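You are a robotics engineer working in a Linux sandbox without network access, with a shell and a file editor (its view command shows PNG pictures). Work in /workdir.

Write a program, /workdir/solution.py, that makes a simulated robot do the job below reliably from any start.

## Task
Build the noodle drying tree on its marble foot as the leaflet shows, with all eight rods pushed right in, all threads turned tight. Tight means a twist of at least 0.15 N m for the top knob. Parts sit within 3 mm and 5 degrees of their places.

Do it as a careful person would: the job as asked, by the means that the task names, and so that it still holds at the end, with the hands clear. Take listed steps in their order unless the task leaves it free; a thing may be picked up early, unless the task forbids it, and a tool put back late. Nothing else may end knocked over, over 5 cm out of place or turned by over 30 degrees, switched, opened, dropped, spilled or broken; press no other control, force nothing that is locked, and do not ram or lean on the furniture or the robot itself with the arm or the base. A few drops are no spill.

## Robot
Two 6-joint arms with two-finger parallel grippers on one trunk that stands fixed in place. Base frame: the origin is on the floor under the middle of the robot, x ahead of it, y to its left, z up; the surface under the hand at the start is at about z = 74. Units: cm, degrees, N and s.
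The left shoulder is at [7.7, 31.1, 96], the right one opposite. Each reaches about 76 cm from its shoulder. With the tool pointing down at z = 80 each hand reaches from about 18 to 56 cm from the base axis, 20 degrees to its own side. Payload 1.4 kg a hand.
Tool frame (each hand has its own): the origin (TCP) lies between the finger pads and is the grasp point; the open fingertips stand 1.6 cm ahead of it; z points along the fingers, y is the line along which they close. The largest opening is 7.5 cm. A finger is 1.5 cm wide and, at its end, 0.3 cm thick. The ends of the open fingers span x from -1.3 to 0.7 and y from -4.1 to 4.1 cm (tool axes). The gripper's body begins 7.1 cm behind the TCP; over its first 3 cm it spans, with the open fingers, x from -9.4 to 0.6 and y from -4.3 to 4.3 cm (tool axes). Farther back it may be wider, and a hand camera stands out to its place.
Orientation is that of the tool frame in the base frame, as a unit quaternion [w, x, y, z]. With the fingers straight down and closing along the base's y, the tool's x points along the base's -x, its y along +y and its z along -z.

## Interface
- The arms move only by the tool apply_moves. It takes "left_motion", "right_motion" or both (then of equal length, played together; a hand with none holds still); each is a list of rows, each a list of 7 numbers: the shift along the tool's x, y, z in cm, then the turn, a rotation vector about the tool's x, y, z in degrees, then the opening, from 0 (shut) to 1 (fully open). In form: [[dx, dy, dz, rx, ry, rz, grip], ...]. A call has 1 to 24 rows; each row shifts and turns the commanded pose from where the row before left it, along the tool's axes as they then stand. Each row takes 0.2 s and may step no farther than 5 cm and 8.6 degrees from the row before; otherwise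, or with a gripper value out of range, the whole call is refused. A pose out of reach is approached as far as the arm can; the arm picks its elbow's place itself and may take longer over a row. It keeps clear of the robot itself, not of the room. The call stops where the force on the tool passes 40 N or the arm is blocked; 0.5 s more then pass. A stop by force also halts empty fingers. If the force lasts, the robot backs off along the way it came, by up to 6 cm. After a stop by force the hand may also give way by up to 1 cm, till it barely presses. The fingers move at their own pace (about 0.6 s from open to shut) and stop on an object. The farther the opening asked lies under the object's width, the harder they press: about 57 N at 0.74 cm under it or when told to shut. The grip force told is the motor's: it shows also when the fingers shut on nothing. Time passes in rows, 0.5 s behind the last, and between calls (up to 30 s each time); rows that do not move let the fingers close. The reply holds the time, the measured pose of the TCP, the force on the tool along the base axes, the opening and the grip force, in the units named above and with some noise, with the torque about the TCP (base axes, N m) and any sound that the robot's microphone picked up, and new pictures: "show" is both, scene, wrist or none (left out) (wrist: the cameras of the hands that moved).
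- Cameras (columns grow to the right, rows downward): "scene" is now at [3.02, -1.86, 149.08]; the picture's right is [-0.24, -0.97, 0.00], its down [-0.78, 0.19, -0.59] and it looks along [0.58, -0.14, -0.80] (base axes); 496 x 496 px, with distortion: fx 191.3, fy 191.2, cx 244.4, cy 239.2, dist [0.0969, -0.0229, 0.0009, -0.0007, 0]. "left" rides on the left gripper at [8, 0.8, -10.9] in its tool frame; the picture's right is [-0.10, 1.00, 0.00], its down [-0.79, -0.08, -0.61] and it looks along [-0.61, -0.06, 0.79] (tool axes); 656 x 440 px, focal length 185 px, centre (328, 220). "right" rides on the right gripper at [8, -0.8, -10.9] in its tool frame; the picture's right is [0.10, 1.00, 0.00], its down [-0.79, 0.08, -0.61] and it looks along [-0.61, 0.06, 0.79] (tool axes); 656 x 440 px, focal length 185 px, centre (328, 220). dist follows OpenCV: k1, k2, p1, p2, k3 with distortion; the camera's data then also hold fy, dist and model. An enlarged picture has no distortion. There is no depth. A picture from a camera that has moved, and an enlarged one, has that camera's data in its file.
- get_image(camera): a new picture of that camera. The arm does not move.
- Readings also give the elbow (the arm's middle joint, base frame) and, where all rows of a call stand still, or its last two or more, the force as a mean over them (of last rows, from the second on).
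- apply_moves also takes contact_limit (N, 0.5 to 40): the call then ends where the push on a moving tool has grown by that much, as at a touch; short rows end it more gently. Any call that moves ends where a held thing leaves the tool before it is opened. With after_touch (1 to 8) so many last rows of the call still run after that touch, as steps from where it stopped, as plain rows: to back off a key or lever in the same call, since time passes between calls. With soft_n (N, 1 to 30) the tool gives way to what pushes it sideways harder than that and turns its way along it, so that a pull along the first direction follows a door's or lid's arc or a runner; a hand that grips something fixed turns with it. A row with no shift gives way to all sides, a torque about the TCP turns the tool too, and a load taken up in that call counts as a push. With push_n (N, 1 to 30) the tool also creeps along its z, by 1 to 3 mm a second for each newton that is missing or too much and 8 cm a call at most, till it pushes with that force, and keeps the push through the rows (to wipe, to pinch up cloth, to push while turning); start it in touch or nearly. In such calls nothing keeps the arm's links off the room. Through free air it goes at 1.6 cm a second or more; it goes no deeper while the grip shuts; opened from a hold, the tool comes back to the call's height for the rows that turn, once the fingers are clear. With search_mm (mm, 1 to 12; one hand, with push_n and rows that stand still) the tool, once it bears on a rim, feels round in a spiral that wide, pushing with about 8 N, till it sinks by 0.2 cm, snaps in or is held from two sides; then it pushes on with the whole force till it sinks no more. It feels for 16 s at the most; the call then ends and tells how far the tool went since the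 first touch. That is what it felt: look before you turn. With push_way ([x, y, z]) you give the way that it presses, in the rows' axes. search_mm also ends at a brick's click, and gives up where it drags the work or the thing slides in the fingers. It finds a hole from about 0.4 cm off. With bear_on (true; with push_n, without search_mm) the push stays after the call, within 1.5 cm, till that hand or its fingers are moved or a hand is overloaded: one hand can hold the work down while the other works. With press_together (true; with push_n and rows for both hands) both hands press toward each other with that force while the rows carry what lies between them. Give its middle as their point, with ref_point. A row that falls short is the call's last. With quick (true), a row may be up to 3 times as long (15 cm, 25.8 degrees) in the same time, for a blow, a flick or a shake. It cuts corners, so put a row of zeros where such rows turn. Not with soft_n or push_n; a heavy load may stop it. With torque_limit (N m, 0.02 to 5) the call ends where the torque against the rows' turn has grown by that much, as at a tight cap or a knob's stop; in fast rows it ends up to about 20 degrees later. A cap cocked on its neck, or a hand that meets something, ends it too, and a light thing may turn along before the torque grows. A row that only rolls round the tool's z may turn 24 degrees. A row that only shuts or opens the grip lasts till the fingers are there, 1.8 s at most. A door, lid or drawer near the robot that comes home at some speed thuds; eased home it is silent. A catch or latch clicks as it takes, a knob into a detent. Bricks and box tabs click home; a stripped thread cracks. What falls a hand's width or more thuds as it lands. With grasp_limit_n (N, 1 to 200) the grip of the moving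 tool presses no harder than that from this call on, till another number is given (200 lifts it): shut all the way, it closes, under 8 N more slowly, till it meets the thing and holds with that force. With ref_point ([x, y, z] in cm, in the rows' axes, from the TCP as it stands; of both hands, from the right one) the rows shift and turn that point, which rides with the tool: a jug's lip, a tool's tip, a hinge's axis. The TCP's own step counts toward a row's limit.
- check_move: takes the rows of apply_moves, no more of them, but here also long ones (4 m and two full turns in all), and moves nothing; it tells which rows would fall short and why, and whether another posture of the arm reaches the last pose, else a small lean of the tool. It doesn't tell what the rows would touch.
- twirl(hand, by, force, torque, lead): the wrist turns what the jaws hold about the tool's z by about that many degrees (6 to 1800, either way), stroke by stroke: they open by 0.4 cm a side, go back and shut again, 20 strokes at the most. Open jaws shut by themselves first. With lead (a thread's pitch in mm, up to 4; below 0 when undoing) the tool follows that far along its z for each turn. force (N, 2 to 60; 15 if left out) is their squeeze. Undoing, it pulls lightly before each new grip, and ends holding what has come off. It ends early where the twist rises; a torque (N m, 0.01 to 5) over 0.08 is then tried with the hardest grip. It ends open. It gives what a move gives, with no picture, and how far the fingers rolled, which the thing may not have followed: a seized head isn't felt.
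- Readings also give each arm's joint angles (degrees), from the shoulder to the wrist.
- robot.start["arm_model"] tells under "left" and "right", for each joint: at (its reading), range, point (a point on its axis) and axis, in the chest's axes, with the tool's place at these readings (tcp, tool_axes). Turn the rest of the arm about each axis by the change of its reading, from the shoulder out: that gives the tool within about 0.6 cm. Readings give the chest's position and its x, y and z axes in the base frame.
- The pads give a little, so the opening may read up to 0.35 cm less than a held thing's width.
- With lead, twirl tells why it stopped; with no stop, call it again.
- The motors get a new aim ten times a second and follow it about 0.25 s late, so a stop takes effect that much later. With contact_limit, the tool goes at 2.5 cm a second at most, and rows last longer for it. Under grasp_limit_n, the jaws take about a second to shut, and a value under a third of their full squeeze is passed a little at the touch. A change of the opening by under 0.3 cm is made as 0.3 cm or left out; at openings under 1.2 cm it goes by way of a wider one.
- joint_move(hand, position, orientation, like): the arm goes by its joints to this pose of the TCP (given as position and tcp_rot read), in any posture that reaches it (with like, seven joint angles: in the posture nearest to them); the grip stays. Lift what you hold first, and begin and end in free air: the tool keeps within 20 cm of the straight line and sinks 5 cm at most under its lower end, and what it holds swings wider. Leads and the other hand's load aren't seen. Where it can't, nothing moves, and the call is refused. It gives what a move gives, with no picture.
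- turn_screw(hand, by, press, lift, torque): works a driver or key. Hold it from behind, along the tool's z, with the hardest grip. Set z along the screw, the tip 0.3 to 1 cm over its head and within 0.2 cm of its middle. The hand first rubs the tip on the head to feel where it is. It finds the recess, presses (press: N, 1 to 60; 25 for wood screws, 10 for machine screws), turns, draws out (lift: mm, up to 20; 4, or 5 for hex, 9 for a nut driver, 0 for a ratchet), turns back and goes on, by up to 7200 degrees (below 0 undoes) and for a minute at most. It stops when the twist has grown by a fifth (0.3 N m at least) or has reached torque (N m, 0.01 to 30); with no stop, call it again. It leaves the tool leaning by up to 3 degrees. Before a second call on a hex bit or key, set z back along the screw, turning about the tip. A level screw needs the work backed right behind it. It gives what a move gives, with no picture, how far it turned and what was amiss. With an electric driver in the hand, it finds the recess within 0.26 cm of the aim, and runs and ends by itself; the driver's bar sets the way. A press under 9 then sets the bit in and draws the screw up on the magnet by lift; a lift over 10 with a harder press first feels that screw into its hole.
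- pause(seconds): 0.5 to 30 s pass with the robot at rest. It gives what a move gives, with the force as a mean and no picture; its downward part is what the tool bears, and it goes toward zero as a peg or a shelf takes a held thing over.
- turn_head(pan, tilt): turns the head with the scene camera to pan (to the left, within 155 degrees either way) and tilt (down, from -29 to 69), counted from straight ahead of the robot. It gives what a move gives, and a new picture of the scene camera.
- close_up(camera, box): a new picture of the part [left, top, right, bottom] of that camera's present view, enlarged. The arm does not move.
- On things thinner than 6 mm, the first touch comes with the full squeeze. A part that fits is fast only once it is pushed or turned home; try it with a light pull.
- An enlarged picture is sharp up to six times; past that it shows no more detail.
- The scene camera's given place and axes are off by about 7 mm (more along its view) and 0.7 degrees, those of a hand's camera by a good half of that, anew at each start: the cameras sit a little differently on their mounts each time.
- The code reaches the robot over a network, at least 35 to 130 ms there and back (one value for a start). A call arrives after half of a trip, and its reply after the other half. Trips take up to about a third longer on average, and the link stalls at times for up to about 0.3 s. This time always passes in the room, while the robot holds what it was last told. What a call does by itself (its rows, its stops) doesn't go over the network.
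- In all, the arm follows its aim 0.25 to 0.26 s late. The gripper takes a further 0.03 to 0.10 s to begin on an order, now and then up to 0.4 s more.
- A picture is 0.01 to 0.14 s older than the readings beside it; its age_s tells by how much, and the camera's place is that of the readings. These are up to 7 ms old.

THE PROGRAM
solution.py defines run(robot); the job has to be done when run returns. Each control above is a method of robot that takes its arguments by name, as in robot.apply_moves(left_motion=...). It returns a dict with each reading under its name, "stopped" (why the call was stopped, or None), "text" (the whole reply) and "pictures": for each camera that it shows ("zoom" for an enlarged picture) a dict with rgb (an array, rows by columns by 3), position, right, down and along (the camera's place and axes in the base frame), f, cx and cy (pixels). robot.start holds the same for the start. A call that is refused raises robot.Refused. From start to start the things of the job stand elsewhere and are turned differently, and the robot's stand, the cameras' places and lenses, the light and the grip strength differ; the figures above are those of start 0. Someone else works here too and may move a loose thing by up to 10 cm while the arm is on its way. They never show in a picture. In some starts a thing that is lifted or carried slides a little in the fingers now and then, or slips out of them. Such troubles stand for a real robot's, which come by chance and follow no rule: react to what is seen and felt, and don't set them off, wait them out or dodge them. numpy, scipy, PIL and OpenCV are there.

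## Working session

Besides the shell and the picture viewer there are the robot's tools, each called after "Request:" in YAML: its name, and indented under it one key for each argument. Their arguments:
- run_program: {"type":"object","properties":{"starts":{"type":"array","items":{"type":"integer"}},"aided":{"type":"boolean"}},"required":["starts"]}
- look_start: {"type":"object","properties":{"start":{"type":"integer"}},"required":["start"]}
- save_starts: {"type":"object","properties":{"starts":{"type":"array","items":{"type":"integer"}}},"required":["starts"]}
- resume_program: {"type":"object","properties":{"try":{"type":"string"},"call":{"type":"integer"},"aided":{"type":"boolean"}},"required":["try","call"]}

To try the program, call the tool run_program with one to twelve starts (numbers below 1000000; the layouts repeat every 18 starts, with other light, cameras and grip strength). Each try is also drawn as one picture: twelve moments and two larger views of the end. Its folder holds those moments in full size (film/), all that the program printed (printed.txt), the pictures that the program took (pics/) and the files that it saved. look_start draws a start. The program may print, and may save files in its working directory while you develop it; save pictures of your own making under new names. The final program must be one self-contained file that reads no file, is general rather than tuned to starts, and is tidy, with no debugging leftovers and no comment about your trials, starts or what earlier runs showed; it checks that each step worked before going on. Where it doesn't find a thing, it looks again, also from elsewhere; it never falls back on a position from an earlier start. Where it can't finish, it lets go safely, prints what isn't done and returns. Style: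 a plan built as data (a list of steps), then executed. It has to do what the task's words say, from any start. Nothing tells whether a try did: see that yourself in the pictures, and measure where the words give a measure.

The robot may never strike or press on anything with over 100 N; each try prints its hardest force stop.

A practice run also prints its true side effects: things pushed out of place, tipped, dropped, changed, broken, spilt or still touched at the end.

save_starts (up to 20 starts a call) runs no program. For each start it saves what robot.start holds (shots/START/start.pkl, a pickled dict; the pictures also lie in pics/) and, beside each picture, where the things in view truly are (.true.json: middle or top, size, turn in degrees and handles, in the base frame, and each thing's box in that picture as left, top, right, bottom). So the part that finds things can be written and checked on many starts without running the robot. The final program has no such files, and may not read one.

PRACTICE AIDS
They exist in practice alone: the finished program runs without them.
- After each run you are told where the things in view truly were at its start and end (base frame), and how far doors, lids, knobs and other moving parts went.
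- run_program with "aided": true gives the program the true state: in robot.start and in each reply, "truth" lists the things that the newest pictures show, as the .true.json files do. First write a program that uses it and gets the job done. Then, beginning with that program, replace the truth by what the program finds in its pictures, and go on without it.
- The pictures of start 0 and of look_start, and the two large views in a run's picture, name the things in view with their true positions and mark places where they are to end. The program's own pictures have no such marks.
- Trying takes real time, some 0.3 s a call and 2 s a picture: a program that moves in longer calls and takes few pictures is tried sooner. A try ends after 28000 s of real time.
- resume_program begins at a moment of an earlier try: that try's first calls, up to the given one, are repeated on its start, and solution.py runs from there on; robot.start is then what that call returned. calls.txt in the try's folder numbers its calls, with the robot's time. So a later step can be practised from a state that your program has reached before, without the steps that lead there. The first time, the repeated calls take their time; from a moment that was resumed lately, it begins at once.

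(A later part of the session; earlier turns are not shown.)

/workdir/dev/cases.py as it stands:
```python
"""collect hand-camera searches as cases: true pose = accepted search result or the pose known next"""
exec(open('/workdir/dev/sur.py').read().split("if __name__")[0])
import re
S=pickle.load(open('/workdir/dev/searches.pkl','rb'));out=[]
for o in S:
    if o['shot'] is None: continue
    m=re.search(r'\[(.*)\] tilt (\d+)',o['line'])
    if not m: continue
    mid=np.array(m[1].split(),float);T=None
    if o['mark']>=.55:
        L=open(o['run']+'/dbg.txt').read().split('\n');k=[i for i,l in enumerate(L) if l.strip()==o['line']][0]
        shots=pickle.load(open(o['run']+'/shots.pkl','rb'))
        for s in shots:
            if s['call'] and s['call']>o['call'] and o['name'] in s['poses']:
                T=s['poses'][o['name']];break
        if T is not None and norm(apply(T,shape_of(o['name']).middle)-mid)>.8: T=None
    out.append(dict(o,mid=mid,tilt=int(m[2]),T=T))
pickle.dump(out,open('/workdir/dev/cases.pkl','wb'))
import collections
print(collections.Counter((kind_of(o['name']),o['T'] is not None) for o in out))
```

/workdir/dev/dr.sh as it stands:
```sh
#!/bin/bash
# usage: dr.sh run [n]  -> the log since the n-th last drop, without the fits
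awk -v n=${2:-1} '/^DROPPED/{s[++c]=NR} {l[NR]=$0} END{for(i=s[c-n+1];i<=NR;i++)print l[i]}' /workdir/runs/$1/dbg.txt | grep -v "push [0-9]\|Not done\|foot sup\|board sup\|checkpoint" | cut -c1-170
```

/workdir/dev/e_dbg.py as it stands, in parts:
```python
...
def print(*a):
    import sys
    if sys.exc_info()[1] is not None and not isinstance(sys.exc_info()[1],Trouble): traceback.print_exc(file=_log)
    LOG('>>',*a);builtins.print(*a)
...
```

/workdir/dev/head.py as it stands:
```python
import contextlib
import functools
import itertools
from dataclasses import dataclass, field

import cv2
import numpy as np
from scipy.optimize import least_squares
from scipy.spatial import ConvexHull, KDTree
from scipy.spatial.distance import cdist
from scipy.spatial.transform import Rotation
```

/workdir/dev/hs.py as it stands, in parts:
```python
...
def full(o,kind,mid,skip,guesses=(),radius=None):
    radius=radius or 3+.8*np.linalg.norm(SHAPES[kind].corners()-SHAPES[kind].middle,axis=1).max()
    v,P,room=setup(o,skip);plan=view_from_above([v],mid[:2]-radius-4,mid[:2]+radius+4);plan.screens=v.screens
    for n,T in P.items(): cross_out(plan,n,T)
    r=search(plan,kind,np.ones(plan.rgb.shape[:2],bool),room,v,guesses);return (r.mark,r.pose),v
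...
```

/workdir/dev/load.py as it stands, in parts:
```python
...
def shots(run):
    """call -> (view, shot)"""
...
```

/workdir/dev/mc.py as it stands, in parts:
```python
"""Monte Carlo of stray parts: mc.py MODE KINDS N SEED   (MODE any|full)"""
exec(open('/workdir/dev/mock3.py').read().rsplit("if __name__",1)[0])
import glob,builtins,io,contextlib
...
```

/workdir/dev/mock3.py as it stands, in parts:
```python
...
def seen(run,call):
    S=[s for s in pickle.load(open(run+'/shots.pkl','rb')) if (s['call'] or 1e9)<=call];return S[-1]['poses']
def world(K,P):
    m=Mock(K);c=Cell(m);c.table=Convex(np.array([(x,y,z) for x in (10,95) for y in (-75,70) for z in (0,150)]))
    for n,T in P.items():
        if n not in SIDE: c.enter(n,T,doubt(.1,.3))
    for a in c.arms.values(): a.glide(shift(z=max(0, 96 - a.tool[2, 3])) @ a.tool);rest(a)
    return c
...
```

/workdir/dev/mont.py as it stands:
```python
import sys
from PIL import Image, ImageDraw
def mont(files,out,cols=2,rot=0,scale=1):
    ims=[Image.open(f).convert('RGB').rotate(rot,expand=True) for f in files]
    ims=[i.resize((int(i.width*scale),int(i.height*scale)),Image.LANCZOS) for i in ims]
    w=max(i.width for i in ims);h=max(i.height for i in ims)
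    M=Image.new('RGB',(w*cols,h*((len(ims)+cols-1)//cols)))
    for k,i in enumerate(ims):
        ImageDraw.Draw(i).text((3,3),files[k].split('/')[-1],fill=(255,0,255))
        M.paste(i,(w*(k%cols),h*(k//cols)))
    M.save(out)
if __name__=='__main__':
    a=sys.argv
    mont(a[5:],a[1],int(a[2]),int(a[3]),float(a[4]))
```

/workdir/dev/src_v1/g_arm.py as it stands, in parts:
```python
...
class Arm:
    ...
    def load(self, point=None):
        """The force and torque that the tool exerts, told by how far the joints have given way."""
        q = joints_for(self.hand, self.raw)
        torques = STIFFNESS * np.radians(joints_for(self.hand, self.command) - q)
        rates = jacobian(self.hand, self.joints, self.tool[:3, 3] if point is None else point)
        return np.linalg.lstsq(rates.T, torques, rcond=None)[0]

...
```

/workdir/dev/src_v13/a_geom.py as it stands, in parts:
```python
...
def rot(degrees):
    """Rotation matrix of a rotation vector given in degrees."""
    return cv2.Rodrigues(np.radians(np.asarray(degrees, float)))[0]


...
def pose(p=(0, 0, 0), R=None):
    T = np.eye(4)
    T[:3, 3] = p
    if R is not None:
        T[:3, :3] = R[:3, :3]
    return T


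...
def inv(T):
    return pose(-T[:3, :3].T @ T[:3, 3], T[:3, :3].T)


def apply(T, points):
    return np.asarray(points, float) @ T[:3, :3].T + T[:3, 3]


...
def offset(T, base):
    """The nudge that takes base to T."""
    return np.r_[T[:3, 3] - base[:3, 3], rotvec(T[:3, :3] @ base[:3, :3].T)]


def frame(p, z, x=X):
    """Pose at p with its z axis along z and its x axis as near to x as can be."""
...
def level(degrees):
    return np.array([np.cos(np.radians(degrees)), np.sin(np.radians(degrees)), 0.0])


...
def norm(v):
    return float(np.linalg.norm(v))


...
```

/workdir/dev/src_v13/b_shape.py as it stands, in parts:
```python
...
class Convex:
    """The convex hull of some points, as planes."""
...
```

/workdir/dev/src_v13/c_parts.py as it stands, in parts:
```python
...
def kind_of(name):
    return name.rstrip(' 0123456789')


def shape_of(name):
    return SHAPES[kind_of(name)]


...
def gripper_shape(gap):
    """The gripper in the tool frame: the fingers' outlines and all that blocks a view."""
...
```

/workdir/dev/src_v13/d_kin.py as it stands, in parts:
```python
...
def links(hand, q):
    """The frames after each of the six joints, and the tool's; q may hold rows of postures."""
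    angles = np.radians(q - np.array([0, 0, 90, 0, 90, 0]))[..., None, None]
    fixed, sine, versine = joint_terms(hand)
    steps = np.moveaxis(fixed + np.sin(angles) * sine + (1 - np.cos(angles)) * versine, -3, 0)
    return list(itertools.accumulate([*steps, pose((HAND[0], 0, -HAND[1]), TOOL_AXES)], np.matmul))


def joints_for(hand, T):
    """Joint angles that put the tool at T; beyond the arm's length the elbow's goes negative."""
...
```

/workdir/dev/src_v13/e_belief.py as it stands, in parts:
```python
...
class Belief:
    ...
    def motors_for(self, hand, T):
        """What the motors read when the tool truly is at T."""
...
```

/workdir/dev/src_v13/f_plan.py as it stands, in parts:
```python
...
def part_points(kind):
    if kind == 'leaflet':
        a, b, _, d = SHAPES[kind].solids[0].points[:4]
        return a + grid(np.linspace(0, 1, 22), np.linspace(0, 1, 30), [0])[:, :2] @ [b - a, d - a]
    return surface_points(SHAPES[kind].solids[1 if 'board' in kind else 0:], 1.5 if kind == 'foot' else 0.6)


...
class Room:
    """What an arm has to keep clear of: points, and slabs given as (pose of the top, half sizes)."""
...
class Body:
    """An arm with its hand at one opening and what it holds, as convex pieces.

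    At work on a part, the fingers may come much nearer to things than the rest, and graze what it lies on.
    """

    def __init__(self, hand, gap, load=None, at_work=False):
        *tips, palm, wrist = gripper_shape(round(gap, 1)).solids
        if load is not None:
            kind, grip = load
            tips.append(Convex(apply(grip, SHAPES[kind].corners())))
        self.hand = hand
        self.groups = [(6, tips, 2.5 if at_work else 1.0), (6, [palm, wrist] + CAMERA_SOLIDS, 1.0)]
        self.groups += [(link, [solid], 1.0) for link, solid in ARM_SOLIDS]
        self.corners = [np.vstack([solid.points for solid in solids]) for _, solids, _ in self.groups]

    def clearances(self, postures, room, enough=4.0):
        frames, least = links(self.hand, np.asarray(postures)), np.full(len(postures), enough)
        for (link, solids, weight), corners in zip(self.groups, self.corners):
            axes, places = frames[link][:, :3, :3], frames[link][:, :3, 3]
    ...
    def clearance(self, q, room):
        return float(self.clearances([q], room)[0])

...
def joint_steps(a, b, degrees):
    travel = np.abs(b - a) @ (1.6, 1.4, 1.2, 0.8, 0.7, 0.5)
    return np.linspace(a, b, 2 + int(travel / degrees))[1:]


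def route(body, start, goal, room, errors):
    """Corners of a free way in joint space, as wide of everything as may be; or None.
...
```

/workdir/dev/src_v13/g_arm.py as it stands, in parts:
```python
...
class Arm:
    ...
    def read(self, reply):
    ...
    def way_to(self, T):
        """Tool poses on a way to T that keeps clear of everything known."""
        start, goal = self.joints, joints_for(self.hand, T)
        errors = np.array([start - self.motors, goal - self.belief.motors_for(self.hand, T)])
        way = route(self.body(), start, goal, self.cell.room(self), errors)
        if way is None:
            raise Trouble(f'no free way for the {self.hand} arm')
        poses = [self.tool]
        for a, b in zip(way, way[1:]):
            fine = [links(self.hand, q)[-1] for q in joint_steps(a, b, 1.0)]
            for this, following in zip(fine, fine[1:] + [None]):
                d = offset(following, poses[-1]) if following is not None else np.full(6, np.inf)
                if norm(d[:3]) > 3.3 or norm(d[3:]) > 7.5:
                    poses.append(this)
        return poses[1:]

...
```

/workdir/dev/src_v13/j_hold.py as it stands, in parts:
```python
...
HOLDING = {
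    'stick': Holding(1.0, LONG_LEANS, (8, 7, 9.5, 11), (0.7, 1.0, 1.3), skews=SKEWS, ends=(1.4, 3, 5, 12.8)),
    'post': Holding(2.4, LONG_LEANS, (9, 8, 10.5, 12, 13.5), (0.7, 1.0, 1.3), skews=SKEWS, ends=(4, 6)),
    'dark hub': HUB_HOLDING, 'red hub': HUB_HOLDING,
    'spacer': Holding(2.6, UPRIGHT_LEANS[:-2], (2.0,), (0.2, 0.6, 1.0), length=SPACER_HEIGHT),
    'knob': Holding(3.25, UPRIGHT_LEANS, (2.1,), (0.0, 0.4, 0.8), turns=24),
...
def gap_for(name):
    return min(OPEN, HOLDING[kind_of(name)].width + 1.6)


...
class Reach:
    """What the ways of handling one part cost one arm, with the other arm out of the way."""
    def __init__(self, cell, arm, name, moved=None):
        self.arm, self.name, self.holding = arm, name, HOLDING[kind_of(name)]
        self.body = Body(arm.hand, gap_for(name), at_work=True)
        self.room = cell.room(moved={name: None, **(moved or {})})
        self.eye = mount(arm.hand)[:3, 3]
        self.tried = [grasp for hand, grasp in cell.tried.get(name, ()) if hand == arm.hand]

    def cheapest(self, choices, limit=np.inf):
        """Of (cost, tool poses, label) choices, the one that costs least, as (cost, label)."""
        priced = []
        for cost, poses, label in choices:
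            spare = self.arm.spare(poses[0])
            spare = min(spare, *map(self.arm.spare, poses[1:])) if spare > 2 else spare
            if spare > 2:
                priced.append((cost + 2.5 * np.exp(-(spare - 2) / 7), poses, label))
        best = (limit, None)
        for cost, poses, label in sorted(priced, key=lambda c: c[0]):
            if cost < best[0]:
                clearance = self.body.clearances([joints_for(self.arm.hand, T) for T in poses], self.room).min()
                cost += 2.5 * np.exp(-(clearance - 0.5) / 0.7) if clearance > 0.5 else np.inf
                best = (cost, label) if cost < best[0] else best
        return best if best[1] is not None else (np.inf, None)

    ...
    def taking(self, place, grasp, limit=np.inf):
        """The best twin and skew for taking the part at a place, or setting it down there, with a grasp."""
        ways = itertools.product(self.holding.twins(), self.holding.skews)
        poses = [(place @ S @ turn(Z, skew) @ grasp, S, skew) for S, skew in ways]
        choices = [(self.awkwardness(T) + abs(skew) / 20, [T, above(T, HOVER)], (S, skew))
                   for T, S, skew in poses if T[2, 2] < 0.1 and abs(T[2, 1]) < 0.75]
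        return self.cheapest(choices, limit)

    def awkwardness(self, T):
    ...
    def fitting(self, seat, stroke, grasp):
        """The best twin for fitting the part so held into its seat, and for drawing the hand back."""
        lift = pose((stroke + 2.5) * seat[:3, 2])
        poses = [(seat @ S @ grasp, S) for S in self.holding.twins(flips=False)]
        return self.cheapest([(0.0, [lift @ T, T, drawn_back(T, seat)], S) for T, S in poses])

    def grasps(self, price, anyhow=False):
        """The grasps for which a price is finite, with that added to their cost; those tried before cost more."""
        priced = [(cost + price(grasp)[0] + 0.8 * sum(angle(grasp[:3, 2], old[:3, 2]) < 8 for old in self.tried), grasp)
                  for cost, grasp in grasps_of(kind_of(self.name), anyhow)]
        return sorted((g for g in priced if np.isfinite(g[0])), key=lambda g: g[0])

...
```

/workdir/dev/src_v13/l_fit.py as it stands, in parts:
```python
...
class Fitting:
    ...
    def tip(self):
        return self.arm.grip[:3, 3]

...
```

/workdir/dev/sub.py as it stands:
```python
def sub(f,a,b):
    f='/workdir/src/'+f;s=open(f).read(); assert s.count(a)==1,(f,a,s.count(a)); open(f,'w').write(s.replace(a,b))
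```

```bash
cd /workdir; for s in 11 16 15; do echo ==== $s; dev/dr.sh 047_start$s | head -45; done
```

```text
==== 11
DROPPED spacer row 14 [ 48.98 -15.12 104.59]
>> Trouble: the spacer was let fall.
TRUTH spacer [([-106.5, -90.3, 1.3], 90, -112.0)]
 search154 c288 scene spacer mark 0.42 [59.53 49.32 75.82] tilt 91
 search158 c290 right spacer mark 0.32 [ 37.61 -10.48  78.14] tilt 95
TRUTH spacer [([-106.5, -90.3, 1.3], 90, -112.0)]
 search159 c306 scene spacer mark 0.43 [59.6  49.36 75.79] tilt 92
 search163 c308 right spacer mark 0.35 [42.1  -2.76 78.32] tilt 33
  fit166 c310 right rod 1 sup 0.74 n 192 d [-0.22 -0.    0.15 -0.18 -0.04 -0.6 ]
 search167 c310 right spacer mark 0.36 [ 43.28 -12.95  78.27] tilt 90
 search170 c312 right spacer mark 0.18 [ 45.77 -30.24  76.99] tilt 51
 search173 c314 right spacer mark 0.43 [ 43.43 -12.45  78.68] tilt 89
  fit176 c316 right red hub sup 0.17 n 407 d [-0.01 -0.01 -0.02 -0.    0.01 -0.02]
 search177 c316 right spacer mark 0.39 [ 46.55 -33.53  77.15] tilt 79
  fit180 c319 left  rod 1 sup 0.68 n 166 d [-0.05 -0.02  0.02  0.17 -0.08 -0.14]
  fit181 c319 left  rod 2 sup 0.85 n 149 d [-0.12 -0.03  0.12 -0.27  0.02 -0.42]
  fit182 c319 left  rod 3 sup 0.57 n 140 d [-0.24 -0.01  0.21 -0.53  0.15 -0.64]
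  fit183 c319 left  rod 4 sup 0.60 n 133 d [-0.26 -0.    0.27 -0.72  0.21 -0.67]
 search184 c319 left  spacer mark 0.44 [51.51 11.77 76.52] tilt 91
  fit187 c321 left  rod 2 sup 0.83 n 116 d [-0.   -0.01 -0.14  0.41 -0.04  0.13]
  fit188 c321 left  rod 3 sup 0.51 n 143 d [-0.01 -0.01  0.03 -0.15  0.06 -0.1 ]
  fit189 c321 left  rod 4 sup 0.52 n 143 d [-0.03 -0.02  0.07 -0.31  0.08 -0.11]
  fit190 c321 left  rod 5 sup 0.82 n 133 d [-0.07 -0.01  0.09 -0.13  0.04 -0.25]
  fit191 c321 left  rod 6 sup 0.73 n 121 d [ 0.05 -0.06  0.05 -0.28  0.09 -0.1 ]
  fit192 c321 left  rod 7 sup 0.68 n 111 d [ 0.14 -0.07 -0.15  0.57 -0.11  0.62]
  fit193 c321 left  rod 8 sup 0.88 n 100 d [ 0.09 -0.04 -0.14 -0.19 -0.15 -0.01]
 search194 c321 left  spacer mark 0.48 [33.04 16.13 77.  ] tilt 72
  fit196 c324 right red hub sup 0.13 n 310 d [-0.02 -0.    0.01  0.01 -0.01  0.01]
 search197 c324 right spacer mark 0.28 [ 47.22 -31.7   77.09] tilt 89
  fit200 c326 right red hub sup 0.15 n 370 d [-0.    0.01 -0.   -0.01  0.    0.02]
  fit201 c326 right knob sup 0.83 n 161 d [ 0.01  0.01 -0.1   0.04  0.02  1.22]
 search202 c326 right spacer mark 0.43 [ 46.35 -43.91  76.61] tilt 87
  fit204 c329 left  rod 1 sup 0.84 n 184 d [-0.06 -0.01 -0.03  0.21 -0.07 -0.1 ]
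  fit205 c329 left  rod 2 sup 0.77 n 179 d [-0.02 -0.01  0.04  0.01  0.02 -0.01]
  fit206 c329 left  rod 3 sup 0.61 n 153 d [-0.12 -0.02 -0.12  1.15 -0.68  0.1 ]
  fit207 c329 left  rod 4 sup 0.64 n 133 d [-0.13 -0.03  0.05  0.16 -0.18 -0.15]
 search208 c329 left  spacer mark 0.42 [46.3  20.74 77.27] tilt 93
  fit210 c331 left  rod 4 sup 0.78 n 137 d [-0.34 -0.03  0.19 -1.38  0.58 -0.93]
  fit211 c331 left  rod 5 sup 0.81 n 120 d [ 0.03 -0.01 -0.03 -0.11  0.05  0.04]
  fit212 c331 left  rod 6 sup 0.83 n 154 d [ 0.01 -0.02 -0.03  0.23 -0.05  0.1 ]
  fit213 c331 left  rod 7 sup 0.62 n 159 d [ 0.   -0.01 -0.01 -0.44  0.05 -0.17]
  fit214 c331 left  rod 8 sup 0.61 n 165 d [-0.   -0.01  0.    0.29 -0.11  0.07]
 search215 c331 left  spacer mark 0.61 [37.53 16.28 77.13] tilt 50
  fit217 c334 right knob sup 0.72 n 276 d [ 0.08 -0.05 -0.07  0.01 -0.05 -1.72]
 search218 c334 right spacer mark 0.36 [ 52.75 -44.71  76.97] tilt 54
==== 16
DROPPED spacer row 17 [ 33.54  -9.65 110.31]
>> Trouble: the spacer was let fall.
TRUTH spacer [([13.9, -32.0, 1.3], 90, -41.0)]
 search166 c326 scene spacer mark 0.42 [30.57 -4.07 78.89] tilt 86
  fit170 c328 right rod 1 sup 0.68 n 116 d [ 0.11 -0.05 -0.05  0.84 -0.01  0.45]
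  fit171 c328 right rod 2 sup 0.67 n 91 d [-0.12  0.04  0.16 -0.98  0.03 -0.57]
 search172 c328 right spacer mark 0.38 [35.9  -4.81 78.78] tilt 92
TRUTH spacer [([13.9, -32.0, 1.3], 90, -41.0)]
 search173 c348 scene spacer mark 0.40 [30.55 -4.07 78.93] tilt 87
  fit177 c350 right rod 3 sup 0.64 n 128 d [ 0.01 -0.    0.02  0.1   0.05 -0.15]
  fit178 c350 right rod 4 sup 0.61 n 192 d [ 0.01 -0.    0.04  0.27 -0.    0.11]
  fit179 c350 right rod 5 sup 0.60 n 192 d [-0.03 -0.01  0.07 -0.03 -0.    0.03]
  fit180 c350 right rod 6 sup 0.61 n 192 d [-0.01 -0.02  0.04  0.4  -0.03  0.28]
  fit181 c350 right rod 7 sup 0.56 n 120 d [ 0.01  0.01  0.08 -0.38  0.01 -0.07]
  fit182 c350 right rod 8 sup 0.50 n 190 d [ 0.06  0.01 -0.15  1.04  0.05  0.29]
 search183 c350 right spacer mark 0.34 [ 36.56 -18.35  78.62] tilt 90
 search187 c352 right spacer mark 0.00 [ 30.08 -10.85  79.09] tilt 0
  fit190 c354 right rod 1 sup 0.81 n 155 d [-0.11  0.    0.2  -0.58 -0.01 -0.41]
  fit191 c354 right rod 2 sup 0.74 n 121 d [ 0.08 -0.01 -0.07  0.5  -0.04  0.27]
 search192 c354 right spacer mark 0.38 [ 32.1  -10.91  78.97] tilt 92
 search195 c356 right spacer mark 0.37 [ 22.16 -24.04  77.19] tilt 19
  fit198 c359 left  rod 6 sup 0.76 n 154 d [ 0.01 -0.05  0.02  0.62  0.03  0.27]
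  fit199 c359 left  rod 7 sup 0.59 n 181 d [ 0.02 -0.03  0.04  0.19  0.01  0.21]
  fit200 c359 left  rod 8 sup 0.76 n 182 d [ 0.1  -0.01  0.02  0.32  0.24  0.35]
 search201 c359 left  spacer mark 0.00 [29.22 15.58 77.52] tilt 69
 search204 c362 right spacer mark 0.38 [ 37.55 -16.23  78.81] tilt 88
  fit207 c365 left  rod 1 sup 0.81 n 115 d [ 0.02  0.01  0.01 -0.16  0.03 -0.16]
  fit208 c365 left  rod 2 sup 0.76 n 183 d [-0.02 -0.02 -0.    0.26 -0.01  0.04]
  fit209 c365 left  rod 3 sup 0.81 n 182 d [ 0.01 -0.01 -0.    0.05  0.04 -0.03]
  fit210 c365 left  rod 4 sup 0.67 n 182 d [ 0.01 -0.07 -0.01  0.64  0.06  0.31]
  fit211 c365 left  rod 5 sup 0.83 n 183 d [ 0.03 -0.01 -0.05  0.6   0.01  0.33]
  fit212 c365 left  rod 6 sup 0.81 n 150 d [ 0.02 -0.01 -0.05  0.25 -0.04  0.14]
  fit213 c365 left  rod 7 sup 0.71 n 124 d [ 0.08 -0.01 -0.14  0.68  0.04  0.33]
 search214 c365 left  spacer mark 0.36 [30.12 -3.16 78.69] tilt 2
  fit216 c368 right knob sup 0.81 n 263 d [ 0.02  0.02  0.02 -0.1   0.02  1.07]
  fit217 c368 right red hub sup 0.78 n 251 d [-0.   -0.01  0.01 -0.01 -0.05  0.1 ]
 search218 c368 right spacer mark 0.25 [ 20.24 -43.08  76.72] tilt 92
 search220 c370 right spacer mark 0.36 [43.11 -7.3  79.19] tilt 62
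  fit222 c373 left  rod 3 sup 0.84 n 97 d [-0.02 -0.02 -0.1   0.14  0.08 -0.14]
  fit223 c373 left  rod 4 sup 0.57 n 162 d [-0.01  0.02 -0.03  0.02  0.   -0.11]
  fit224 c373 left  rod 5 sup 0.79 n 163 d [-0.03  0.   -0.02  0.11 -0.09 -0.02]
  fit225 c373 left  rod 6 sup 0.83 n 154 d [-0.02 -0.01  0.01  0.03 -0.05  0.02]
  fit226 c373 left  rod 7 sup 0.82 n 162 d [ 0.    0.01  0.02  0.04 -0.04  0.13]
  fit227 c373 left  rod 8 sup 0.81 n 171 d [ 0.03  0.01 -0.04  0.19 -0.02  0.15]
 search228 c373 left  spacer mark 0.38 [25.36 15.32 77.03] tilt 89
==== 15
DROPPED spacer row 20 [ 41.74  -3.66 108.32]
>> Trouble: the spacer was let fall.
TRUTH spacer [([40.9, -3.2, 78.9], 180, 93.0)]
 search162 c334 scene spacer mark 0.78 [40.61 -3.22 79.16] tilt 3
  fit163 c334 scene spacer sup 0.88 n 271 d [-0.   -0.01  0.02 -0.19 -0.1   0.52]
 search166 c336 right spacer mark 0.90 [40.78 -3.2  78.97] tilt 1
  fit167 c336 right spacer sup 0.89 n 288 d [ 0.02  0.01 -0.01  0.09 -0.17 -0.01]
TAKE c336 cpu227 spacer right cost 5.59 [0.71 0.   2.71] skew 0 lean -45
  fit168 c338 right spacer sup 0.86 n 200 d [-0.2   0.06  0.12 -0.45  1.42 -0.04]
  fit169 c340 right spacer sup 0.90 n 187 d [ 0.09 -0.08 -0.05  0.12  0.25 -0.08]
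c343 t537 cpu234 taken right p [40.55 -5.94 84.44] F [ 0.3  1.1 -1.3] gap 2.54 [ 0.1   0.   -0.06 -0.01  0.28 -0.01]
  fit170 c345 right post sup 0.03 n 50 d [ 0.01 -0.01 -0.    0.02  0.02  0.  ]
  fit171 c345 right spacer sup 0.92 n 182 d [ 0.01  0.04  0.15 -0.16 -0.22 -0.11]
  fit172 c347 left  post sup 0.33 n 124 d [-0.1  -0.08 -0.14  0.33 -0.17 -0.39]
  fit173 c347 left  spacer sup 0.82 n 192 d [ 0.07  0.   -0.11 -0.24 -0.19  0.39]
>> Trouble: the post is not where it was.
TRUTH foot []
 search174 c371 scene foot mark 0.89 [47.35 -2.8  75.87] tilt 0
 search177 c373 left  foot mark 0.82 [47.43 -2.87 75.71] tilt 0
SET DOWN spacer [ 33.7  -50.    75.28] [-1.  0. -0.] 0
>> Trouble: the spacer was held so that it could not be fitted.
  fit180 c381 right knob sup 0.85 n 268 d [ -0.08   0.04  -0.07   0.5    0.17 -10.62]
 search181 c381 right spacer mark 0.92 [ 32.16 -50.16  75.49] tilt 90
  fit182 c381 right spacer sup 0.79 n 280 d [-0.01 -0.01  0.03  0.24 -0.02  0.09]
TAKE c381 cpu256 spacer right cost 1.56 [-0.98  0.    2.17] skew 0 lean 80
  fit183 c383 right spacer sup 0.79 n 225 d [-0.11 -0.02  0.07  0.73  0.18 -0.43]
  fit184 c385 right spacer sup 0.82 n 225 d [ 0.02 -0.    0.07  0.14 -0.03  0.08]
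c388 t607 cpu257 taken right p [ 32.89 -50.07  81.14] F [ 0.   0.2 -1.4] gap 2.52 [-0.04  0.   -0.13 -0.   -0.04  0.  ]
  fit185 c390 right post sup 0.39 n 66 d [-0.07  0.    0.12  0.42 -0.55  0.19]
  fit186 c390 right spacer sup 0.89 n 188 d [ 0.06  0.06  0.01 -0.08  0.47 -0.02]
  fit187 c392 left  post sup 0.17 n 114 d [ 0.2  -0.04  0.25  0.01  0.43 -0.28]
  fit188 c392 left  spacer sup 0.87 n 122 d [-0.04 -0.06  0.09  0.65  0.33 -0.61]
>> Trouble: the post is not where it was.
TRUTH foot []
 search189 c417 scene foot mark 0.89 [47.36 -2.81 75.84] tilt 0
 search192 c419 left  foot mark 0.81 [47.45 -2.87 75.7 ] tilt 0
  fit194 c422 right post sup 0.37 n 66 d [-0.07  0.    0.13  0.52 -0.47  0.  ]
  fit195 c422 right spacer sup 0.88 n 193 d [ 0.14  0.07 -0.11  0.85 -1.7   0.03]
  fit196 c424 left  post sup 0.09 n 125 d [-0.09 -0.33  0.34  1.58 -1.13 -0.34]
  fit197 c424 left  spacer sup 0.88 n 123 d [-0.17  0.08  0.08 -0.31 -0.41  0.13]
>> Trouble: the post is not where it was.
TRUTH foot []
 search198 c449 scene foot mark 0.88 [47.37 -2.8  75.83] tilt 0
 search201 c451 left  foot mark 0.81 [47.46 -2.9  75.66] tilt 0
  fit203 c454 right post sup 0.34 n 98 d [-0.23  0.37  0.08 -2.87 -1.83 -1.51]
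```

```bash
cd /workdir; for s in 10 17; do grep -A60 Traceback runs/047_start$s/dbg.txt | grep -v "\^\^\|~~" | grep -B8 Error | cut -c1-200; done; ls runs/047_start9 | head -8; ls runs/047_start9/film | head -20; python3 dev/mont.py /tmp/m.png 3 0 0.8 runs/047_start9/fit_098.jpg runs/047_start13/fit_099.jpg runs/047_start13/fit_102.jpg runs/047_start14/fit_173.jpg runs/047_start12/fit_199.jpg runs/047_start15/fit_169.jpg
```

```text
  File "solution.py", line 2859, in new
    g(*a,**k);return old(*a,**k)
  File "solution.py", line 2144, in take
    if (norm(change[:3]) > 1 or norm(change[3:]) > 6) and not Reach(cell, arm, name).allows(belief[name] @ grasp):
  File "solution.py", line 1994, in allows
    return self.cheapest([(0.0, [T], True)])[1]
  File "solution.py", line 1982, in cheapest
    spare = min(spare, *map(self.arm.spare, poses[1:])) if spare > 2 else spare
TypeError: 'float' object is not iterable
  File "solution.py", line 2859, in new
    g(*a,**k);return old(*a,**k)
  File "solution.py", line 2144, in take
    if (norm(change[:3]) > 1 or norm(change[3:]) > 6) and not Reach(cell, arm, name).allows(belief[name] @ grasp):
  File "solution.py", line 1994, in allows
    return self.cheapest([(0.0, [T], True)])[1]
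  File "solution.py", line 1982, in cheapest
    spare = min(spare, *map(self.arm.spare, poses[1:])) if spare > 2 else spare
TypeError: 'float' object is not iterable
calls.txt
ck_108.pkl
ck_49.pkl
dbg.txt
film
film.png
fit_025.jpg
fit_029.jpg
00_0s.png
01_40s.png
02_59s.png
03_71s.png
04_97s.png
05_129s.png
06_137s.png
07_165s.png
08_186s.png
09_209s.png
10_239s.png
11_255s.png
```

View /tmp/m.png

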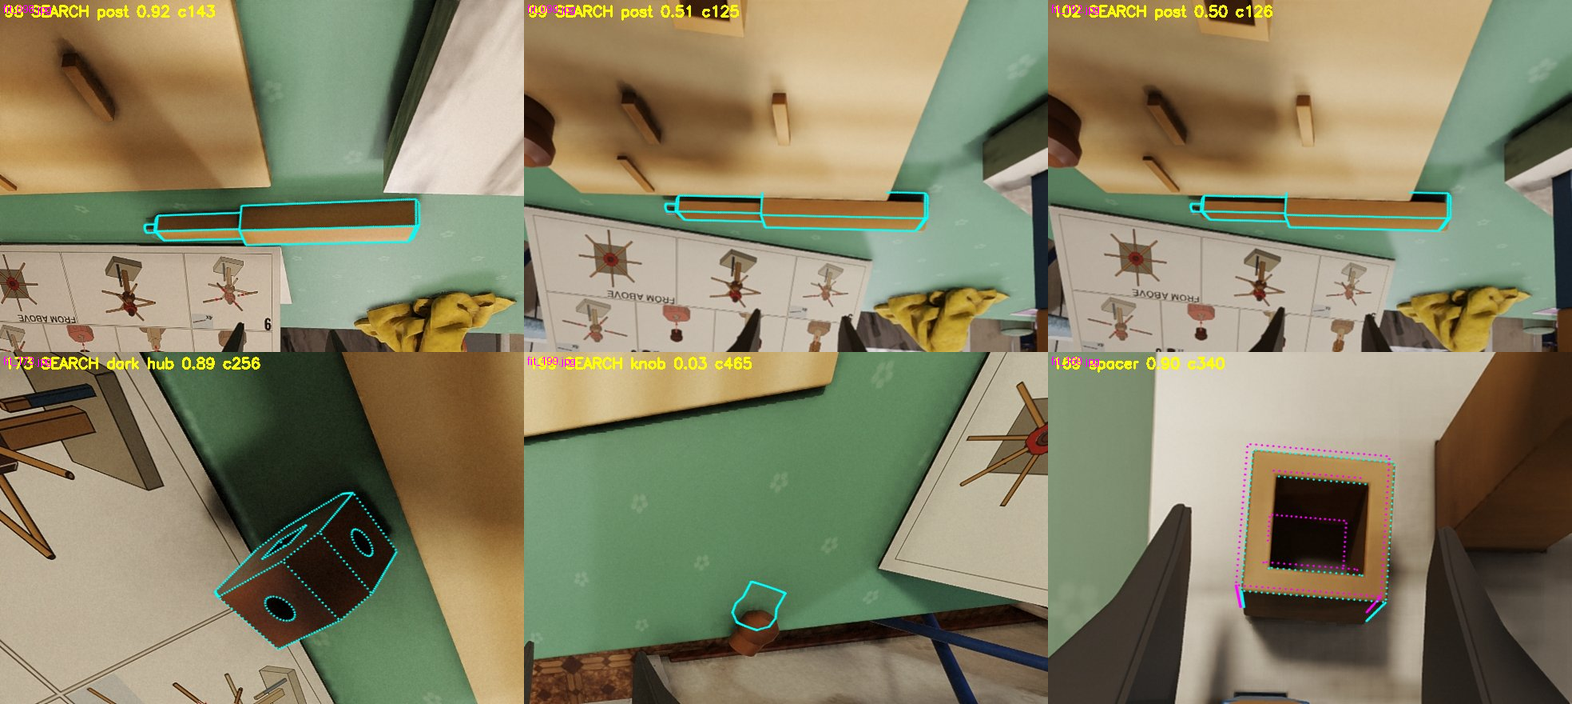

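```bash
cd /workdir; cat > /tmp/l.py <<'E'
exec(open('/workdir/dev/sur.py').read().split("if __name__")[0])
L=pickle.load(open(sys.argv[1]+'/log.pkl','rb'));h=sys.argv[2]
for i in range(int(sys.argv[3]),int(sys.argv[4])):
    n,k,d=L[i]
    if 'time' in d: print(i,n,len(k.get(h+'_motion',[])),d['time'],d[h+'_position'],'F',d[h+'_wrist_force'],'gap',d[h+'_finger_gap'],d['stopped'],[l for l in d['text'].split('\n') if 'heard' in l])
    else: print(i,n)
E
python3 /tmp/l.py runs/047_start15 right 335 348; python3 dev/mont.py /tmp/m.png 3 0 0.8 runs/047_start15/fit_166.jpg runs/047_start15/fit_168.jpg runs/047_start15/fit_170.jpg
```

```text
335 apply_moves 17 519.1 [36.55, -11.82, 88.7] F [-0.4, -1.0, 1.4] gap 4.22 None []
336 close_up
337 apply_moves 13 531.7 [40.52, -5.12, 84.69] F [0.3, -1.3, 0.4] gap 4.22 None []
338 close_up
339 apply_moves 3 533.1 [40.26, -3.78, 81.95] F [-0.3, -1.2, 0.4] gap 4.22 None []
340 close_up
341 apply_moves 3 534.5 [40.12, -3.02, 80.08] F [-0.3, -0.9, 1.0] gap 4.22 None []
342 apply_moves 1 536.0 [40.18, -3.0, 80.0] F [0.4, 0.5, 0.9] gap 2.54 None []
343 apply_moves 4 537.4 [40.23, -5.18, 84.39] F [0.3, 1.1, -1.3] gap 2.54 None []
344 apply_moves 13 543.6 [44.44, -1.27, 104.93] F [0.6, 0.0, 0.2] gap 2.54 None []
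345 close_up
346 apply_moves 0 549.6 [44.43, -1.26, 104.91] F [0.4, -0.8, 0.3] gap 2.54 None []
347 close_up
```

View /tmp/m.png

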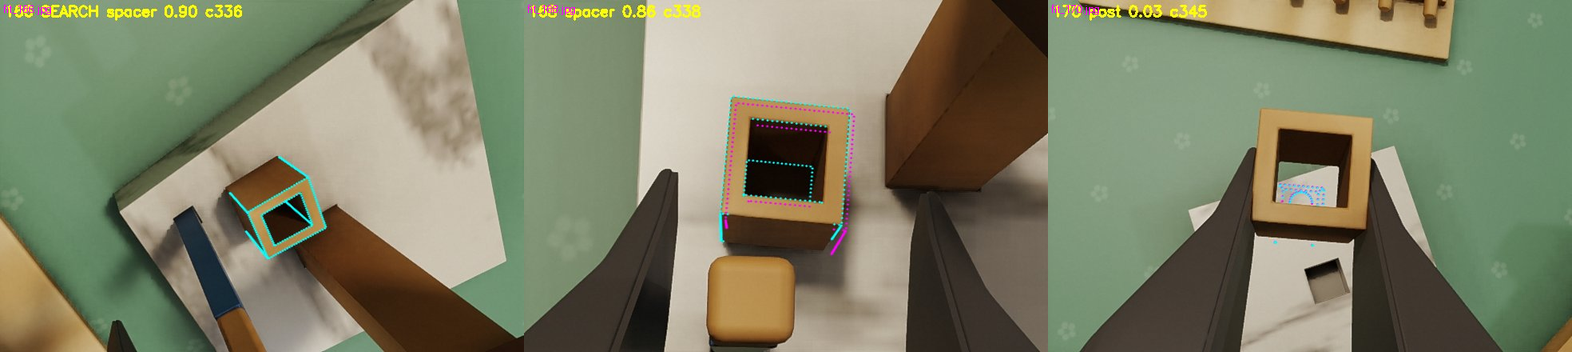

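```bash
cd /workdir; cat > /tmp/r.py <<'E'
exec(open('/workdir/dev/sur.py').read().split("if __name__")[0])
run='runs/047_start15';L=pickle.load(open(run+'/log.pkl','rb'));S=pickle.load(open(run+'/shots.pkl','rb'))
s=[s for s in S if s['call']==340][0];P={n:T for n,T in s['poses'].items() if n in('post','dark hub','stick','foot')}
def rd_(d):
    w,*x=d['right_tcp_rot'];return pose(d['right_position'],Rotation.from_quat([*x,w]).as_matrix())
corr=s['poses']['right']@inv(rd_(L[339][2]))
T=corr@rd_(L[343][2]);grip=inv(corr@rd_(L[342][2]))@s['poses']['spacer']
body=Body('right',2.6,('spacer',grip))
rooms={n:Room(apply(T_,part_points(n)),[]) for n,T_ in P.items() if n!='foot'}
for row in [[0]*7]+L[344][1]['right_motion']:
  for h in (0,1):
    T=T@pose(np.array(row[:3])/2,rot(np.array(row[3:6])/2));q=joints_for('right',T)
    print(T[:3,3],T[:3,2],{n:round(body.clearance(q,r),1) for n,r in rooms.items()},q.round())
E
python3 /tmp/r.py
```

```text
[40.88 -6.23 84.33] [-0.03  0.7  -0.71] {'stick': -0.7, 'post': 1.5, 'dark hub': 4.0} [ 14.  35. 113.  21.  46. 107.]
[40.88 -6.23 84.33] [-0.03  0.7  -0.71] {'stick': -0.7, 'post': 1.5, 'dark hub': 4.0} [ 14.  35. 113.  21.  46. 107.]
[42.18 -6.4  85.09] [ 0.01  0.7  -0.71] {'stick': -0.3, 'post': 1.7, 'dark hub': 3.9} [ 14.  34. 112.  20.  47. 106.]
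[43.44 -6.58 85.92] [ 0.06  0.7  -0.71] {'stick': 0.4, 'post': 1.7, 'dark hub': 2.9} [ 13.  33. 111.  19.  48. 106.]
[44.71 -6.75 86.89] [ 0.1   0.7  -0.71] {'stick': 1.0, 'post': 1.8, 'dark hub': 1.9} [ 13.  33. 109.  19.  49. 105.]
[45.91 -6.93 87.92] [ 0.14  0.7  -0.7 ] {'stick': 2.1, 'post': 2.0, 'dark hub': 1.1} [ 12.  32. 108.  18.  49. 105.]
[47.13 -7.15 88.98] [ 0.18  0.7  -0.69] {'stick': 3.4, 'post': 2.2, 'dark hub': 0.9} [ 12.  31. 107.  17.  50. 105.]
[48.29 -7.39 90.11] [ 0.23  0.69 -0.69] {'stick': 4.0, 'post': 2.5, 'dark hub': 1.1} [ 11.  31. 105.  16.  51. 104.]
[48.8  -7.5  90.62] [ 0.25  0.69 -0.68] {'stick': 4.0, 'post': 2.5, 'dark hub': 1.3} [ 11.  31. 105.  16.  51. 104.]
[49.31 -7.62 91.14] [ 0.26  0.69 -0.68] {'stick': 4.0, 'post': 2.7, 'dark hub': 1.4} [ 11.  30. 104.  16.  51. 104.]
[49.73 -7.02 92.6 ] [ 0.25  0.69 -0.68] {'stick': 4.0, 'post': 2.8, 'dark hub': 1.3} [ 12.  30. 100.  20.  51. 104.]
[50.18 -6.43 94.05] [ 0.24  0.69 -0.68] {'stick': 4.0, 'post': 2.6, 'dark hub': 1.5} [ 12.  30.  96.  24.  51. 105.]
[50.48 -6.   95.53] [ 0.23  0.69 -0.68] {'stick': 4.0, 'post': 2.8, 'dark hub': 2.0} [ 13.  30.  93.  28.  51. 105.]
[50.79 -5.58 97.01] [ 0.22  0.7  -0.68] {'stick': 4.0, 'post': 3.1, 'dark hub': 2.8} [ 13.  31.  89.  32.  51. 105.]
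[50.9  -5.21 98.55] [ 0.21  0.7  -0.69] {'stick': 4.0, 'post': 3.2, 'dark hub': 3.5} [ 13.  30.  85.  36.  51. 106.]
[ 51.02  -4.83 100.1 ] [ 0.2   0.7  -0.69] {'stick': 4.0, 'post': 3.9, 'dark hub': 4.0} [ 14.  31.  81.  41.  51. 106.]
[ 50.92  -4.52 101.69] [ 0.19  0.7  -0.69] {'stick': 4.0, 'post': 4.0, 'dark hub': 4.0} [ 14.  31.  77.  45.  51. 106.]
[ 50.85  -4.2  103.28] [ 0.18  0.7  -0.69] {'stick': 4.0, 'post': 4.0, 'dark hub': 4.0} [ 14.  31.  73.  49.  51. 106.]
[ 50.56  -3.95 104.88] [ 0.17  0.7  -0.69] {'stick': 4.0, 'post': 4.0, 'dark hub': 4.0} [ 15.  31.  69.  53.  51. 106.]
[ 50.28  -3.7  106.48] [ 0.16  0.7  -0.69] {'stick': 4.0, 'post': 4.0, 'dark hub': 4.0} [ 15.  31.  65.  57.  51. 107.]
[ 50.05  -3.59 107.32] [ 0.16  0.7  -0.7 ] {'stick': 4.0, 'post': 4.0, 'dark hub': 4.0} [ 15.  31.  63.  60.  51. 107.]
[ 49.82  -3.48 108.17] [ 0.15  0.7  -0.7 ] {'stick': 4.0, 'post': 4.0, 'dark hub': 4.0} [ 16.  32.  61.  62.  51. 107.]
[ 49.02  -3.23 107.04] [ 0.09  0.7  -0.71] {'stick': 4.0, 'post': 3.9, 'dark hub': 4.0} [ 16.  33.  61.  65.  49. 106.]
[ 48.15  -2.99 105.97] [ 0.03  0.7  -0.71] {'stick': 4.0, 'post': 3.0, 'dark hub': 4.0} [ 16.  34.  60.  68.  48. 105.]
[ 47.34  -2.81 105.23] [-0.02  0.7  -0.71] {'stick': 4.0, 'post': 2.6, 'dark hub': 4.0} [ 16.  35.  60.  71.  47. 105.]
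[ 46.48  -2.65 104.54] [-0.08  0.7  -0.71] {'stick': 4.0, 'post': 2.1, 'dark hub': 4.0} [ 17.  36.  60.  74.  46. 104.]
[ 46.33  -2.62 104.42] [-0.09  0.7  -0.71] {'stick': 4.0, 'post': 2.0, 'dark hub': 4.0} [ 17.  37.  60.  74.  46. 104.]
[ 46.19  -2.6  104.3 ] [-0.1   0.7  -0.71] {'stick': 4.0, 'post': 1.9, 'dark hub': 4.0} [ 17.  37.  60.  75.  46. 104.]
```

```bash
cd /workdir; python3 - <<'E'
exec(open('/workdir/dev/sub.py').read())
sub('f_plan.py',"""    At work on a part, the fingers may come much nearer to things than the rest, and graze what it lies on.
    \"\"\"

    def __init__(self, hand, gap, load=None, at_work=False):
        *tips, palm, wrist = gripper_shape(round(gap, 1)).solids
""","""    At work on a part, the fingers may come much nearer to things than the rest, and graze what it lies on.
    If they are webbed, nothing may come between them either.
    \"\"\"

    def __init__(self, hand, gap, load=None, at_work=False, webbed=False):
        *tips, palm, wrist = gripper_shape(round(gap, 1)).solids
        if webbed:
            tips = [Convex(np.vstack([tip.points, tip.points * (1, -1, 1)])) for tip in tips[:len(tips) // 2]]
""")
sub('j_hold.py',"""        self.body = Body(arm.hand, gap_for(name), at_work=True)
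""","""        self.body, self.webbed = (Body(arm.hand, gap_for(name), None, True, webbed) for webbed in (False, True))
""")
sub('j_hold.py',"""    def cheapest(self, choices, limit=np.inf):""","""    def cheapest(self, body, choices, limit=np.inf):""")
sub('j_hold.py',"""            spare = min(spare, *map(self.arm.spare, poses[1:])) if spare > 2 else spare
""","""            spare = min([spare, *map(self.arm.spare, poses[1:])]) if spare > 2 else spare
""")
sub('j_hold.py',"clearance = self.body.clearances([joints_for(self.arm.hand, T) for T in poses], self.room).min()","clearance = body.clearances([joints_for(self.arm.hand, T) for T in poses], self.room).min()")
sub('j_hold.py',"return self.cheapest([(0.0, [T], True)])[1]","return self.cheapest(self.webbed, [(0.0, [T], True)])[1]")
sub('j_hold.py',"        return self.cheapest(choices, limit)\n","        return self.cheapest(self.webbed, choices, limit)\n")
sub('j_hold.py',"self.cheapest([(0.0, [lift @ T,","self.cheapest(self.body, [(0.0, [lift @ T,")
sub('g_arm.py',"""        \"\"\"Tool poses on a way to T that keeps clear of everything known.\"\"\"
        start, goal = self.joints, joints_for(self.hand, T)
        errors = np.array([start - self.motors, goal - self.belief.motors_for(self.hand, T)])
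        way = route(self.body(), start, goal, self.cell.room(self), errors)
""","""        \"\"\"Tool poses on a way to T that keeps clear of everything known; where it is tight, they lie closer.\"\"\"
        start, goal, body, room = self.joints, joints_for(self.hand, T), self.body(), self.cell.room(self)
        errors = np.array([start - self.motors, goal - self.belief.motors_for(self.hand, T)])
        way = route(body, start, goal, room, errors)
""")
sub('g_arm.py',"""            fine = [links(self.hand, q)[-1] for q in joint_steps(a, b, 1.0)]
            for this, following in zip(fine, fine[1:] + [None]):
                d = offset(following, poses[-1]) if following is not None else np.full(6, np.inf)
                if norm(d[:3]) > 3.3 or norm(d[3:]) > 7.5:
""","""            postures = joint_steps(a, b, 1.0)
            fine, paces = links(self.hand, postures)[-1], np.maximum(body.clearances(postures, room, 2.2) / 2.2, 0.3)
            for this, following, pace in zip(fine, [*fine[1:], None], paces):
                d = offset(following, poses[-1]) if following is not None else np.full(6, np.inf)
                if norm(d[:3]) > 3.3 * pace or norm(d[3:]) > 7.5 * pace:
""")
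E
cat dev/hue.py; cat dev/e_y.py; cat dev/mock3.py | head -50
```

```text
"""hue and saturation of parts in the saved hand pictures"""
exec(open('/workdir/dev/sur.py').read().split("if __name__")[0])
import re,collections
out=[]
for d in sorted(glob.glob('/workdir/runs/0[34]*_start*')):
    if not os.path.exists(d+'/shots.pkl') or d.split('/')[-1][:3] not in('030','032','036','040','041','042','043','044','046'): continue
    log=pickle.load(open(d+'/log.pkl','rb'));start=log[0][2]
    for c,p in start['pictures'].items(): p['rgb']=rd(f'{d}/pics/000_{c}.png')
    class R: pass
    R.start=start;cell=Cell(R)
    files=sorted(glob.glob(d+'/pics/*_zoom.png'),key=lambda f:int(os.path.basename(f).split('_')[0]))
    calls=[k for k,(n,kw,r) in enumerate(log) if n=='close_up']
    if len(calls)!=len(files): print(d,len(calls),len(files));continue
    F=dict(zip(calls,files));S={s['call']:s for s in pickle.load(open(d+'/shots.pkl','rb'))}
    for l in open(d+'/dbg.txt'):
        m=re.match(r' search\d+ c(\d+) (left|right) +(.*) mark ([\d.]+)',l)
        if m: out.append(dict(run=d,call=int(m[1]),cam=m[2]+' camera',name=m[3],mark=float(m[4]),line=l.strip(),file=F[int(m[1])],pic=log[int(m[1])][2]['pictures']['zoom'],shot=S.get(int(m[1])),gains=cell.gains[m[2]+' camera']))
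pickle.dump(out,open('/workdir/dev/searches.pkl','wb'))
by=collections.defaultdict(list)
for o in out:
    if not o['run'].endswith(('start56','start59')): by[kind_of(o['name'])].append(o['mark'])
for k,v in by.items(): print(k,len(v),np.sort(v)[:16])
def main(robot):
    d=open('/workdir/dev/which.txt').read().split()
    cell=restore(robot,f'/workdir/runs/{d[0]}/ck_{d[1]}.pkl')
    for a in cell.arms.values():
        a.command=None;a.read(robot.start);a.bias=np.zeros(6)
    name=d[2].replace('_',' ')
    cell.forget(name);spot(cell,scene_from_above(cell),name)
    go_on(cell,int(d[3]),int(d[4]))
"""mock from the true layout: mock3.py K [K..]; env ERR_L / ERR_R = wrist offsets"""
exec(open('/workdir/dev/mock.py').read().rsplit("if __name__",1)[0])
N={'foot':'marble foot','post':'noodle post','stick':'lifting stick','spacer':'hub spacer','knob':'top knob'}
def seen(run,call):
    S=[s for s in pickle.load(open(run+'/shots.pkl','rb')) if (s['call'] or 1e9)<=call];return S[-1]['poses']
def world(K,P):
    m=Mock(K);c=Cell(m);c.table=Convex(np.array([(x,y,z) for x in (10,95) for y in (-75,70) for z in (0,150)]))
    for n,T in P.items():
        if n not in SIDE: c.enter(n,T,doubt(.1,.3))
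    for a in c.arms.values(): a.glide(shift(z=max(0, 96 - a.tool[2, 3])) @ a.tool);rest(a)
    return c
def play(cell,steps=PLAN):
    try:
        lay_out(cell,PLAN[:6]);print('laid out')
        for st in steps: st.carry_out(cell)
        print('ALL DONE')
    except Trouble as t: print('STOPPED',t)
    except Exception: traceback.print_exc()
    m=cell.robot;print('time',round(m.t),'pics',m.pics,'calls',m.n,'cpu',round(time.process_time()))
if __name__=='__main__':
    run=sys.argv[1];K=int(run.split('start')[1]);play(world(K,seen(run,int(sys.argv[2]))))
```

```bash
cd /workdir; export OMP_NUM_THREADS=1; sed -i "s/runs\/0\[34\]\*_start/runs\/0[3-9]*_start/; s/not in('030','032','036','040','041','042','043','044','046')/<'046' and d.split('\/')[-1][:3] not in('030','032','036','040','041','042','043','044')/" dev/hue.py; (python3 dev/hue.py | cut -c1-150; python3 dev/cases.py) > /tmp/o2.txt 2>&1 &
cat > /tmp/g.py <<'E'
exec(open('/workdir/dev/mock3.py').read().split("if __name__=='__main__':\n    run")[0])
import dataclasses
run,call,name=sys.argv[1],int(sys.argv[2]),sys.argv[3].replace('_',' ')
P=seen(run,call);S=pickle.load(open(run+'/shots.pkl','rb'))
print(P.keys(), apply(P[name],shape_of(name).middle) if name in P else None)
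if name not in P:
    P[name]=frame(np.array([float(v) for v in sys.argv[4:7]]),level(float(sys.argv[7])),Z)@pose(-shape_of(name).middle)
c=world(int(run.split('start')[1]),P);k=kind_of(name);H=HOLDING[k]
for sk in (H.skews,H.skews+(-20,20),H.skews+(-20,20,-27,27),H.skews+(-20,20,-27,27,-34,34)):
    HOLDING[k]=dataclasses.replace(H,skews=sk)
    for a in c.arms.values():
        r=Reach(c,a,name);g=r.grasps(functools.partial(r.taking,c.belief[name]),anyhow=True)
        print(max(sk),a.hand,len(g),[(round(x,1),G[:3,3].round(1),r.taking(c.belief[name],G)[1][1]) for x,G in g[:2]])
E
python3 /tmp/g.py runs/047_start9 143 post 61.7 -26.1 75.2 -89 2>&1 | cut -c1-250; wait; cat /tmp/o2.txt
```

```text
dict_keys(['foot', 'post board', 'rod board', 'leaflet', 'rod 1', 'rod 2', 'rod 3', 'rod 4', 'rod 5', 'rod 6', 'rod 7', 'rod 8', 'dark hub', 'spacer', 'red hub', 'knob', 'stick', 'post', 'left', 'right']) [ 61.795 -26.11   75.429]
13 left 0 []
13 right 217 [(np.float64(2.6), array([-1.3,  0. ,  9.1]), 13), (np.float64(2.6), array([-1.3,  0. ,  9.3]), 13)]
20 left 0 []
20 right 232 [(np.float64(2.6), array([-1.3,  0. ,  9.1]), 13), (np.float64(2.6), array([-1.3,  0. ,  9.3]), 13)]
27 left 0 []
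27 right 232 [(np.float64(2.6), array([-1.3,  0. ,  9.1]), 13), (np.float64(2.6), array([-1.3,  0. ,  9.3]), 13)]
34 left 0 []
34 right 232 [(np.float64(2.6), array([-1.3,  0. ,  9.1]), 13), (np.float64(2.6), array([-1.3,  0. ,  9.3]), 13)]
stick 119 [0.18 0.63 0.69 0.74 0.75 0.76 0.77 0.77 0.77 0.77 0.77 0.78 0.78 0.78 0.78 0.78]
post 143 [0.   0.   0.   0.   0.   0.   0.04 0.08 0.08 0.1  0.12 0.13 0.16 0.17 0.21 0.25]
dark hub 155 [0.   0.   0.   0.   0.   0.   0.   0.   0.   0.   0.01 0.04 0.05 0.1  0.14 0.15]
spacer 169 [0.   0.   0.   0.   0.   0.   0.18 0.22 0.25 0.25 0.28 0.29 0.32 0.32 0.34 0.34]
red hub 137 [0.59 0.62 0.62 0.65 0.66 0.72 0.73 0.81 0.82 0.83 0.86 0.88 0.88 0.89 0.89 0.89]
knob 173 [0. 0. 0. 0. 0. 0. 0. 0. 0. 0. 0. 0. 0. 0. 0. 0.]
rod 43 [0.14 0.25 0.45 0.48 0.5  0.52 0.53 0.54 0.55 0.69 0.7  0.7  0.7  0.72 0.73 0.73]
foot 19 [0.   0.   0.   0.   0.   0.   0.   0.   0.   0.17 0.18 0.28 0.81 0.81 0.82 0.83]
Counter({('spacer', True): 143, ('red hub', True): 141, ('dark hub', True): 127, ('stick', True): 121, ('post', True): 115, ('knob', True): 114, ('spacer', False): 106, ('knob', False): 43, ('rod', True): 32, ('post', False): 27, ('dark hub', False): 22, ('rod', False): 12, ('foot', True): 7, ('foot', False): 7, ('stick', False): 1, ('red hub', False): 1})
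```

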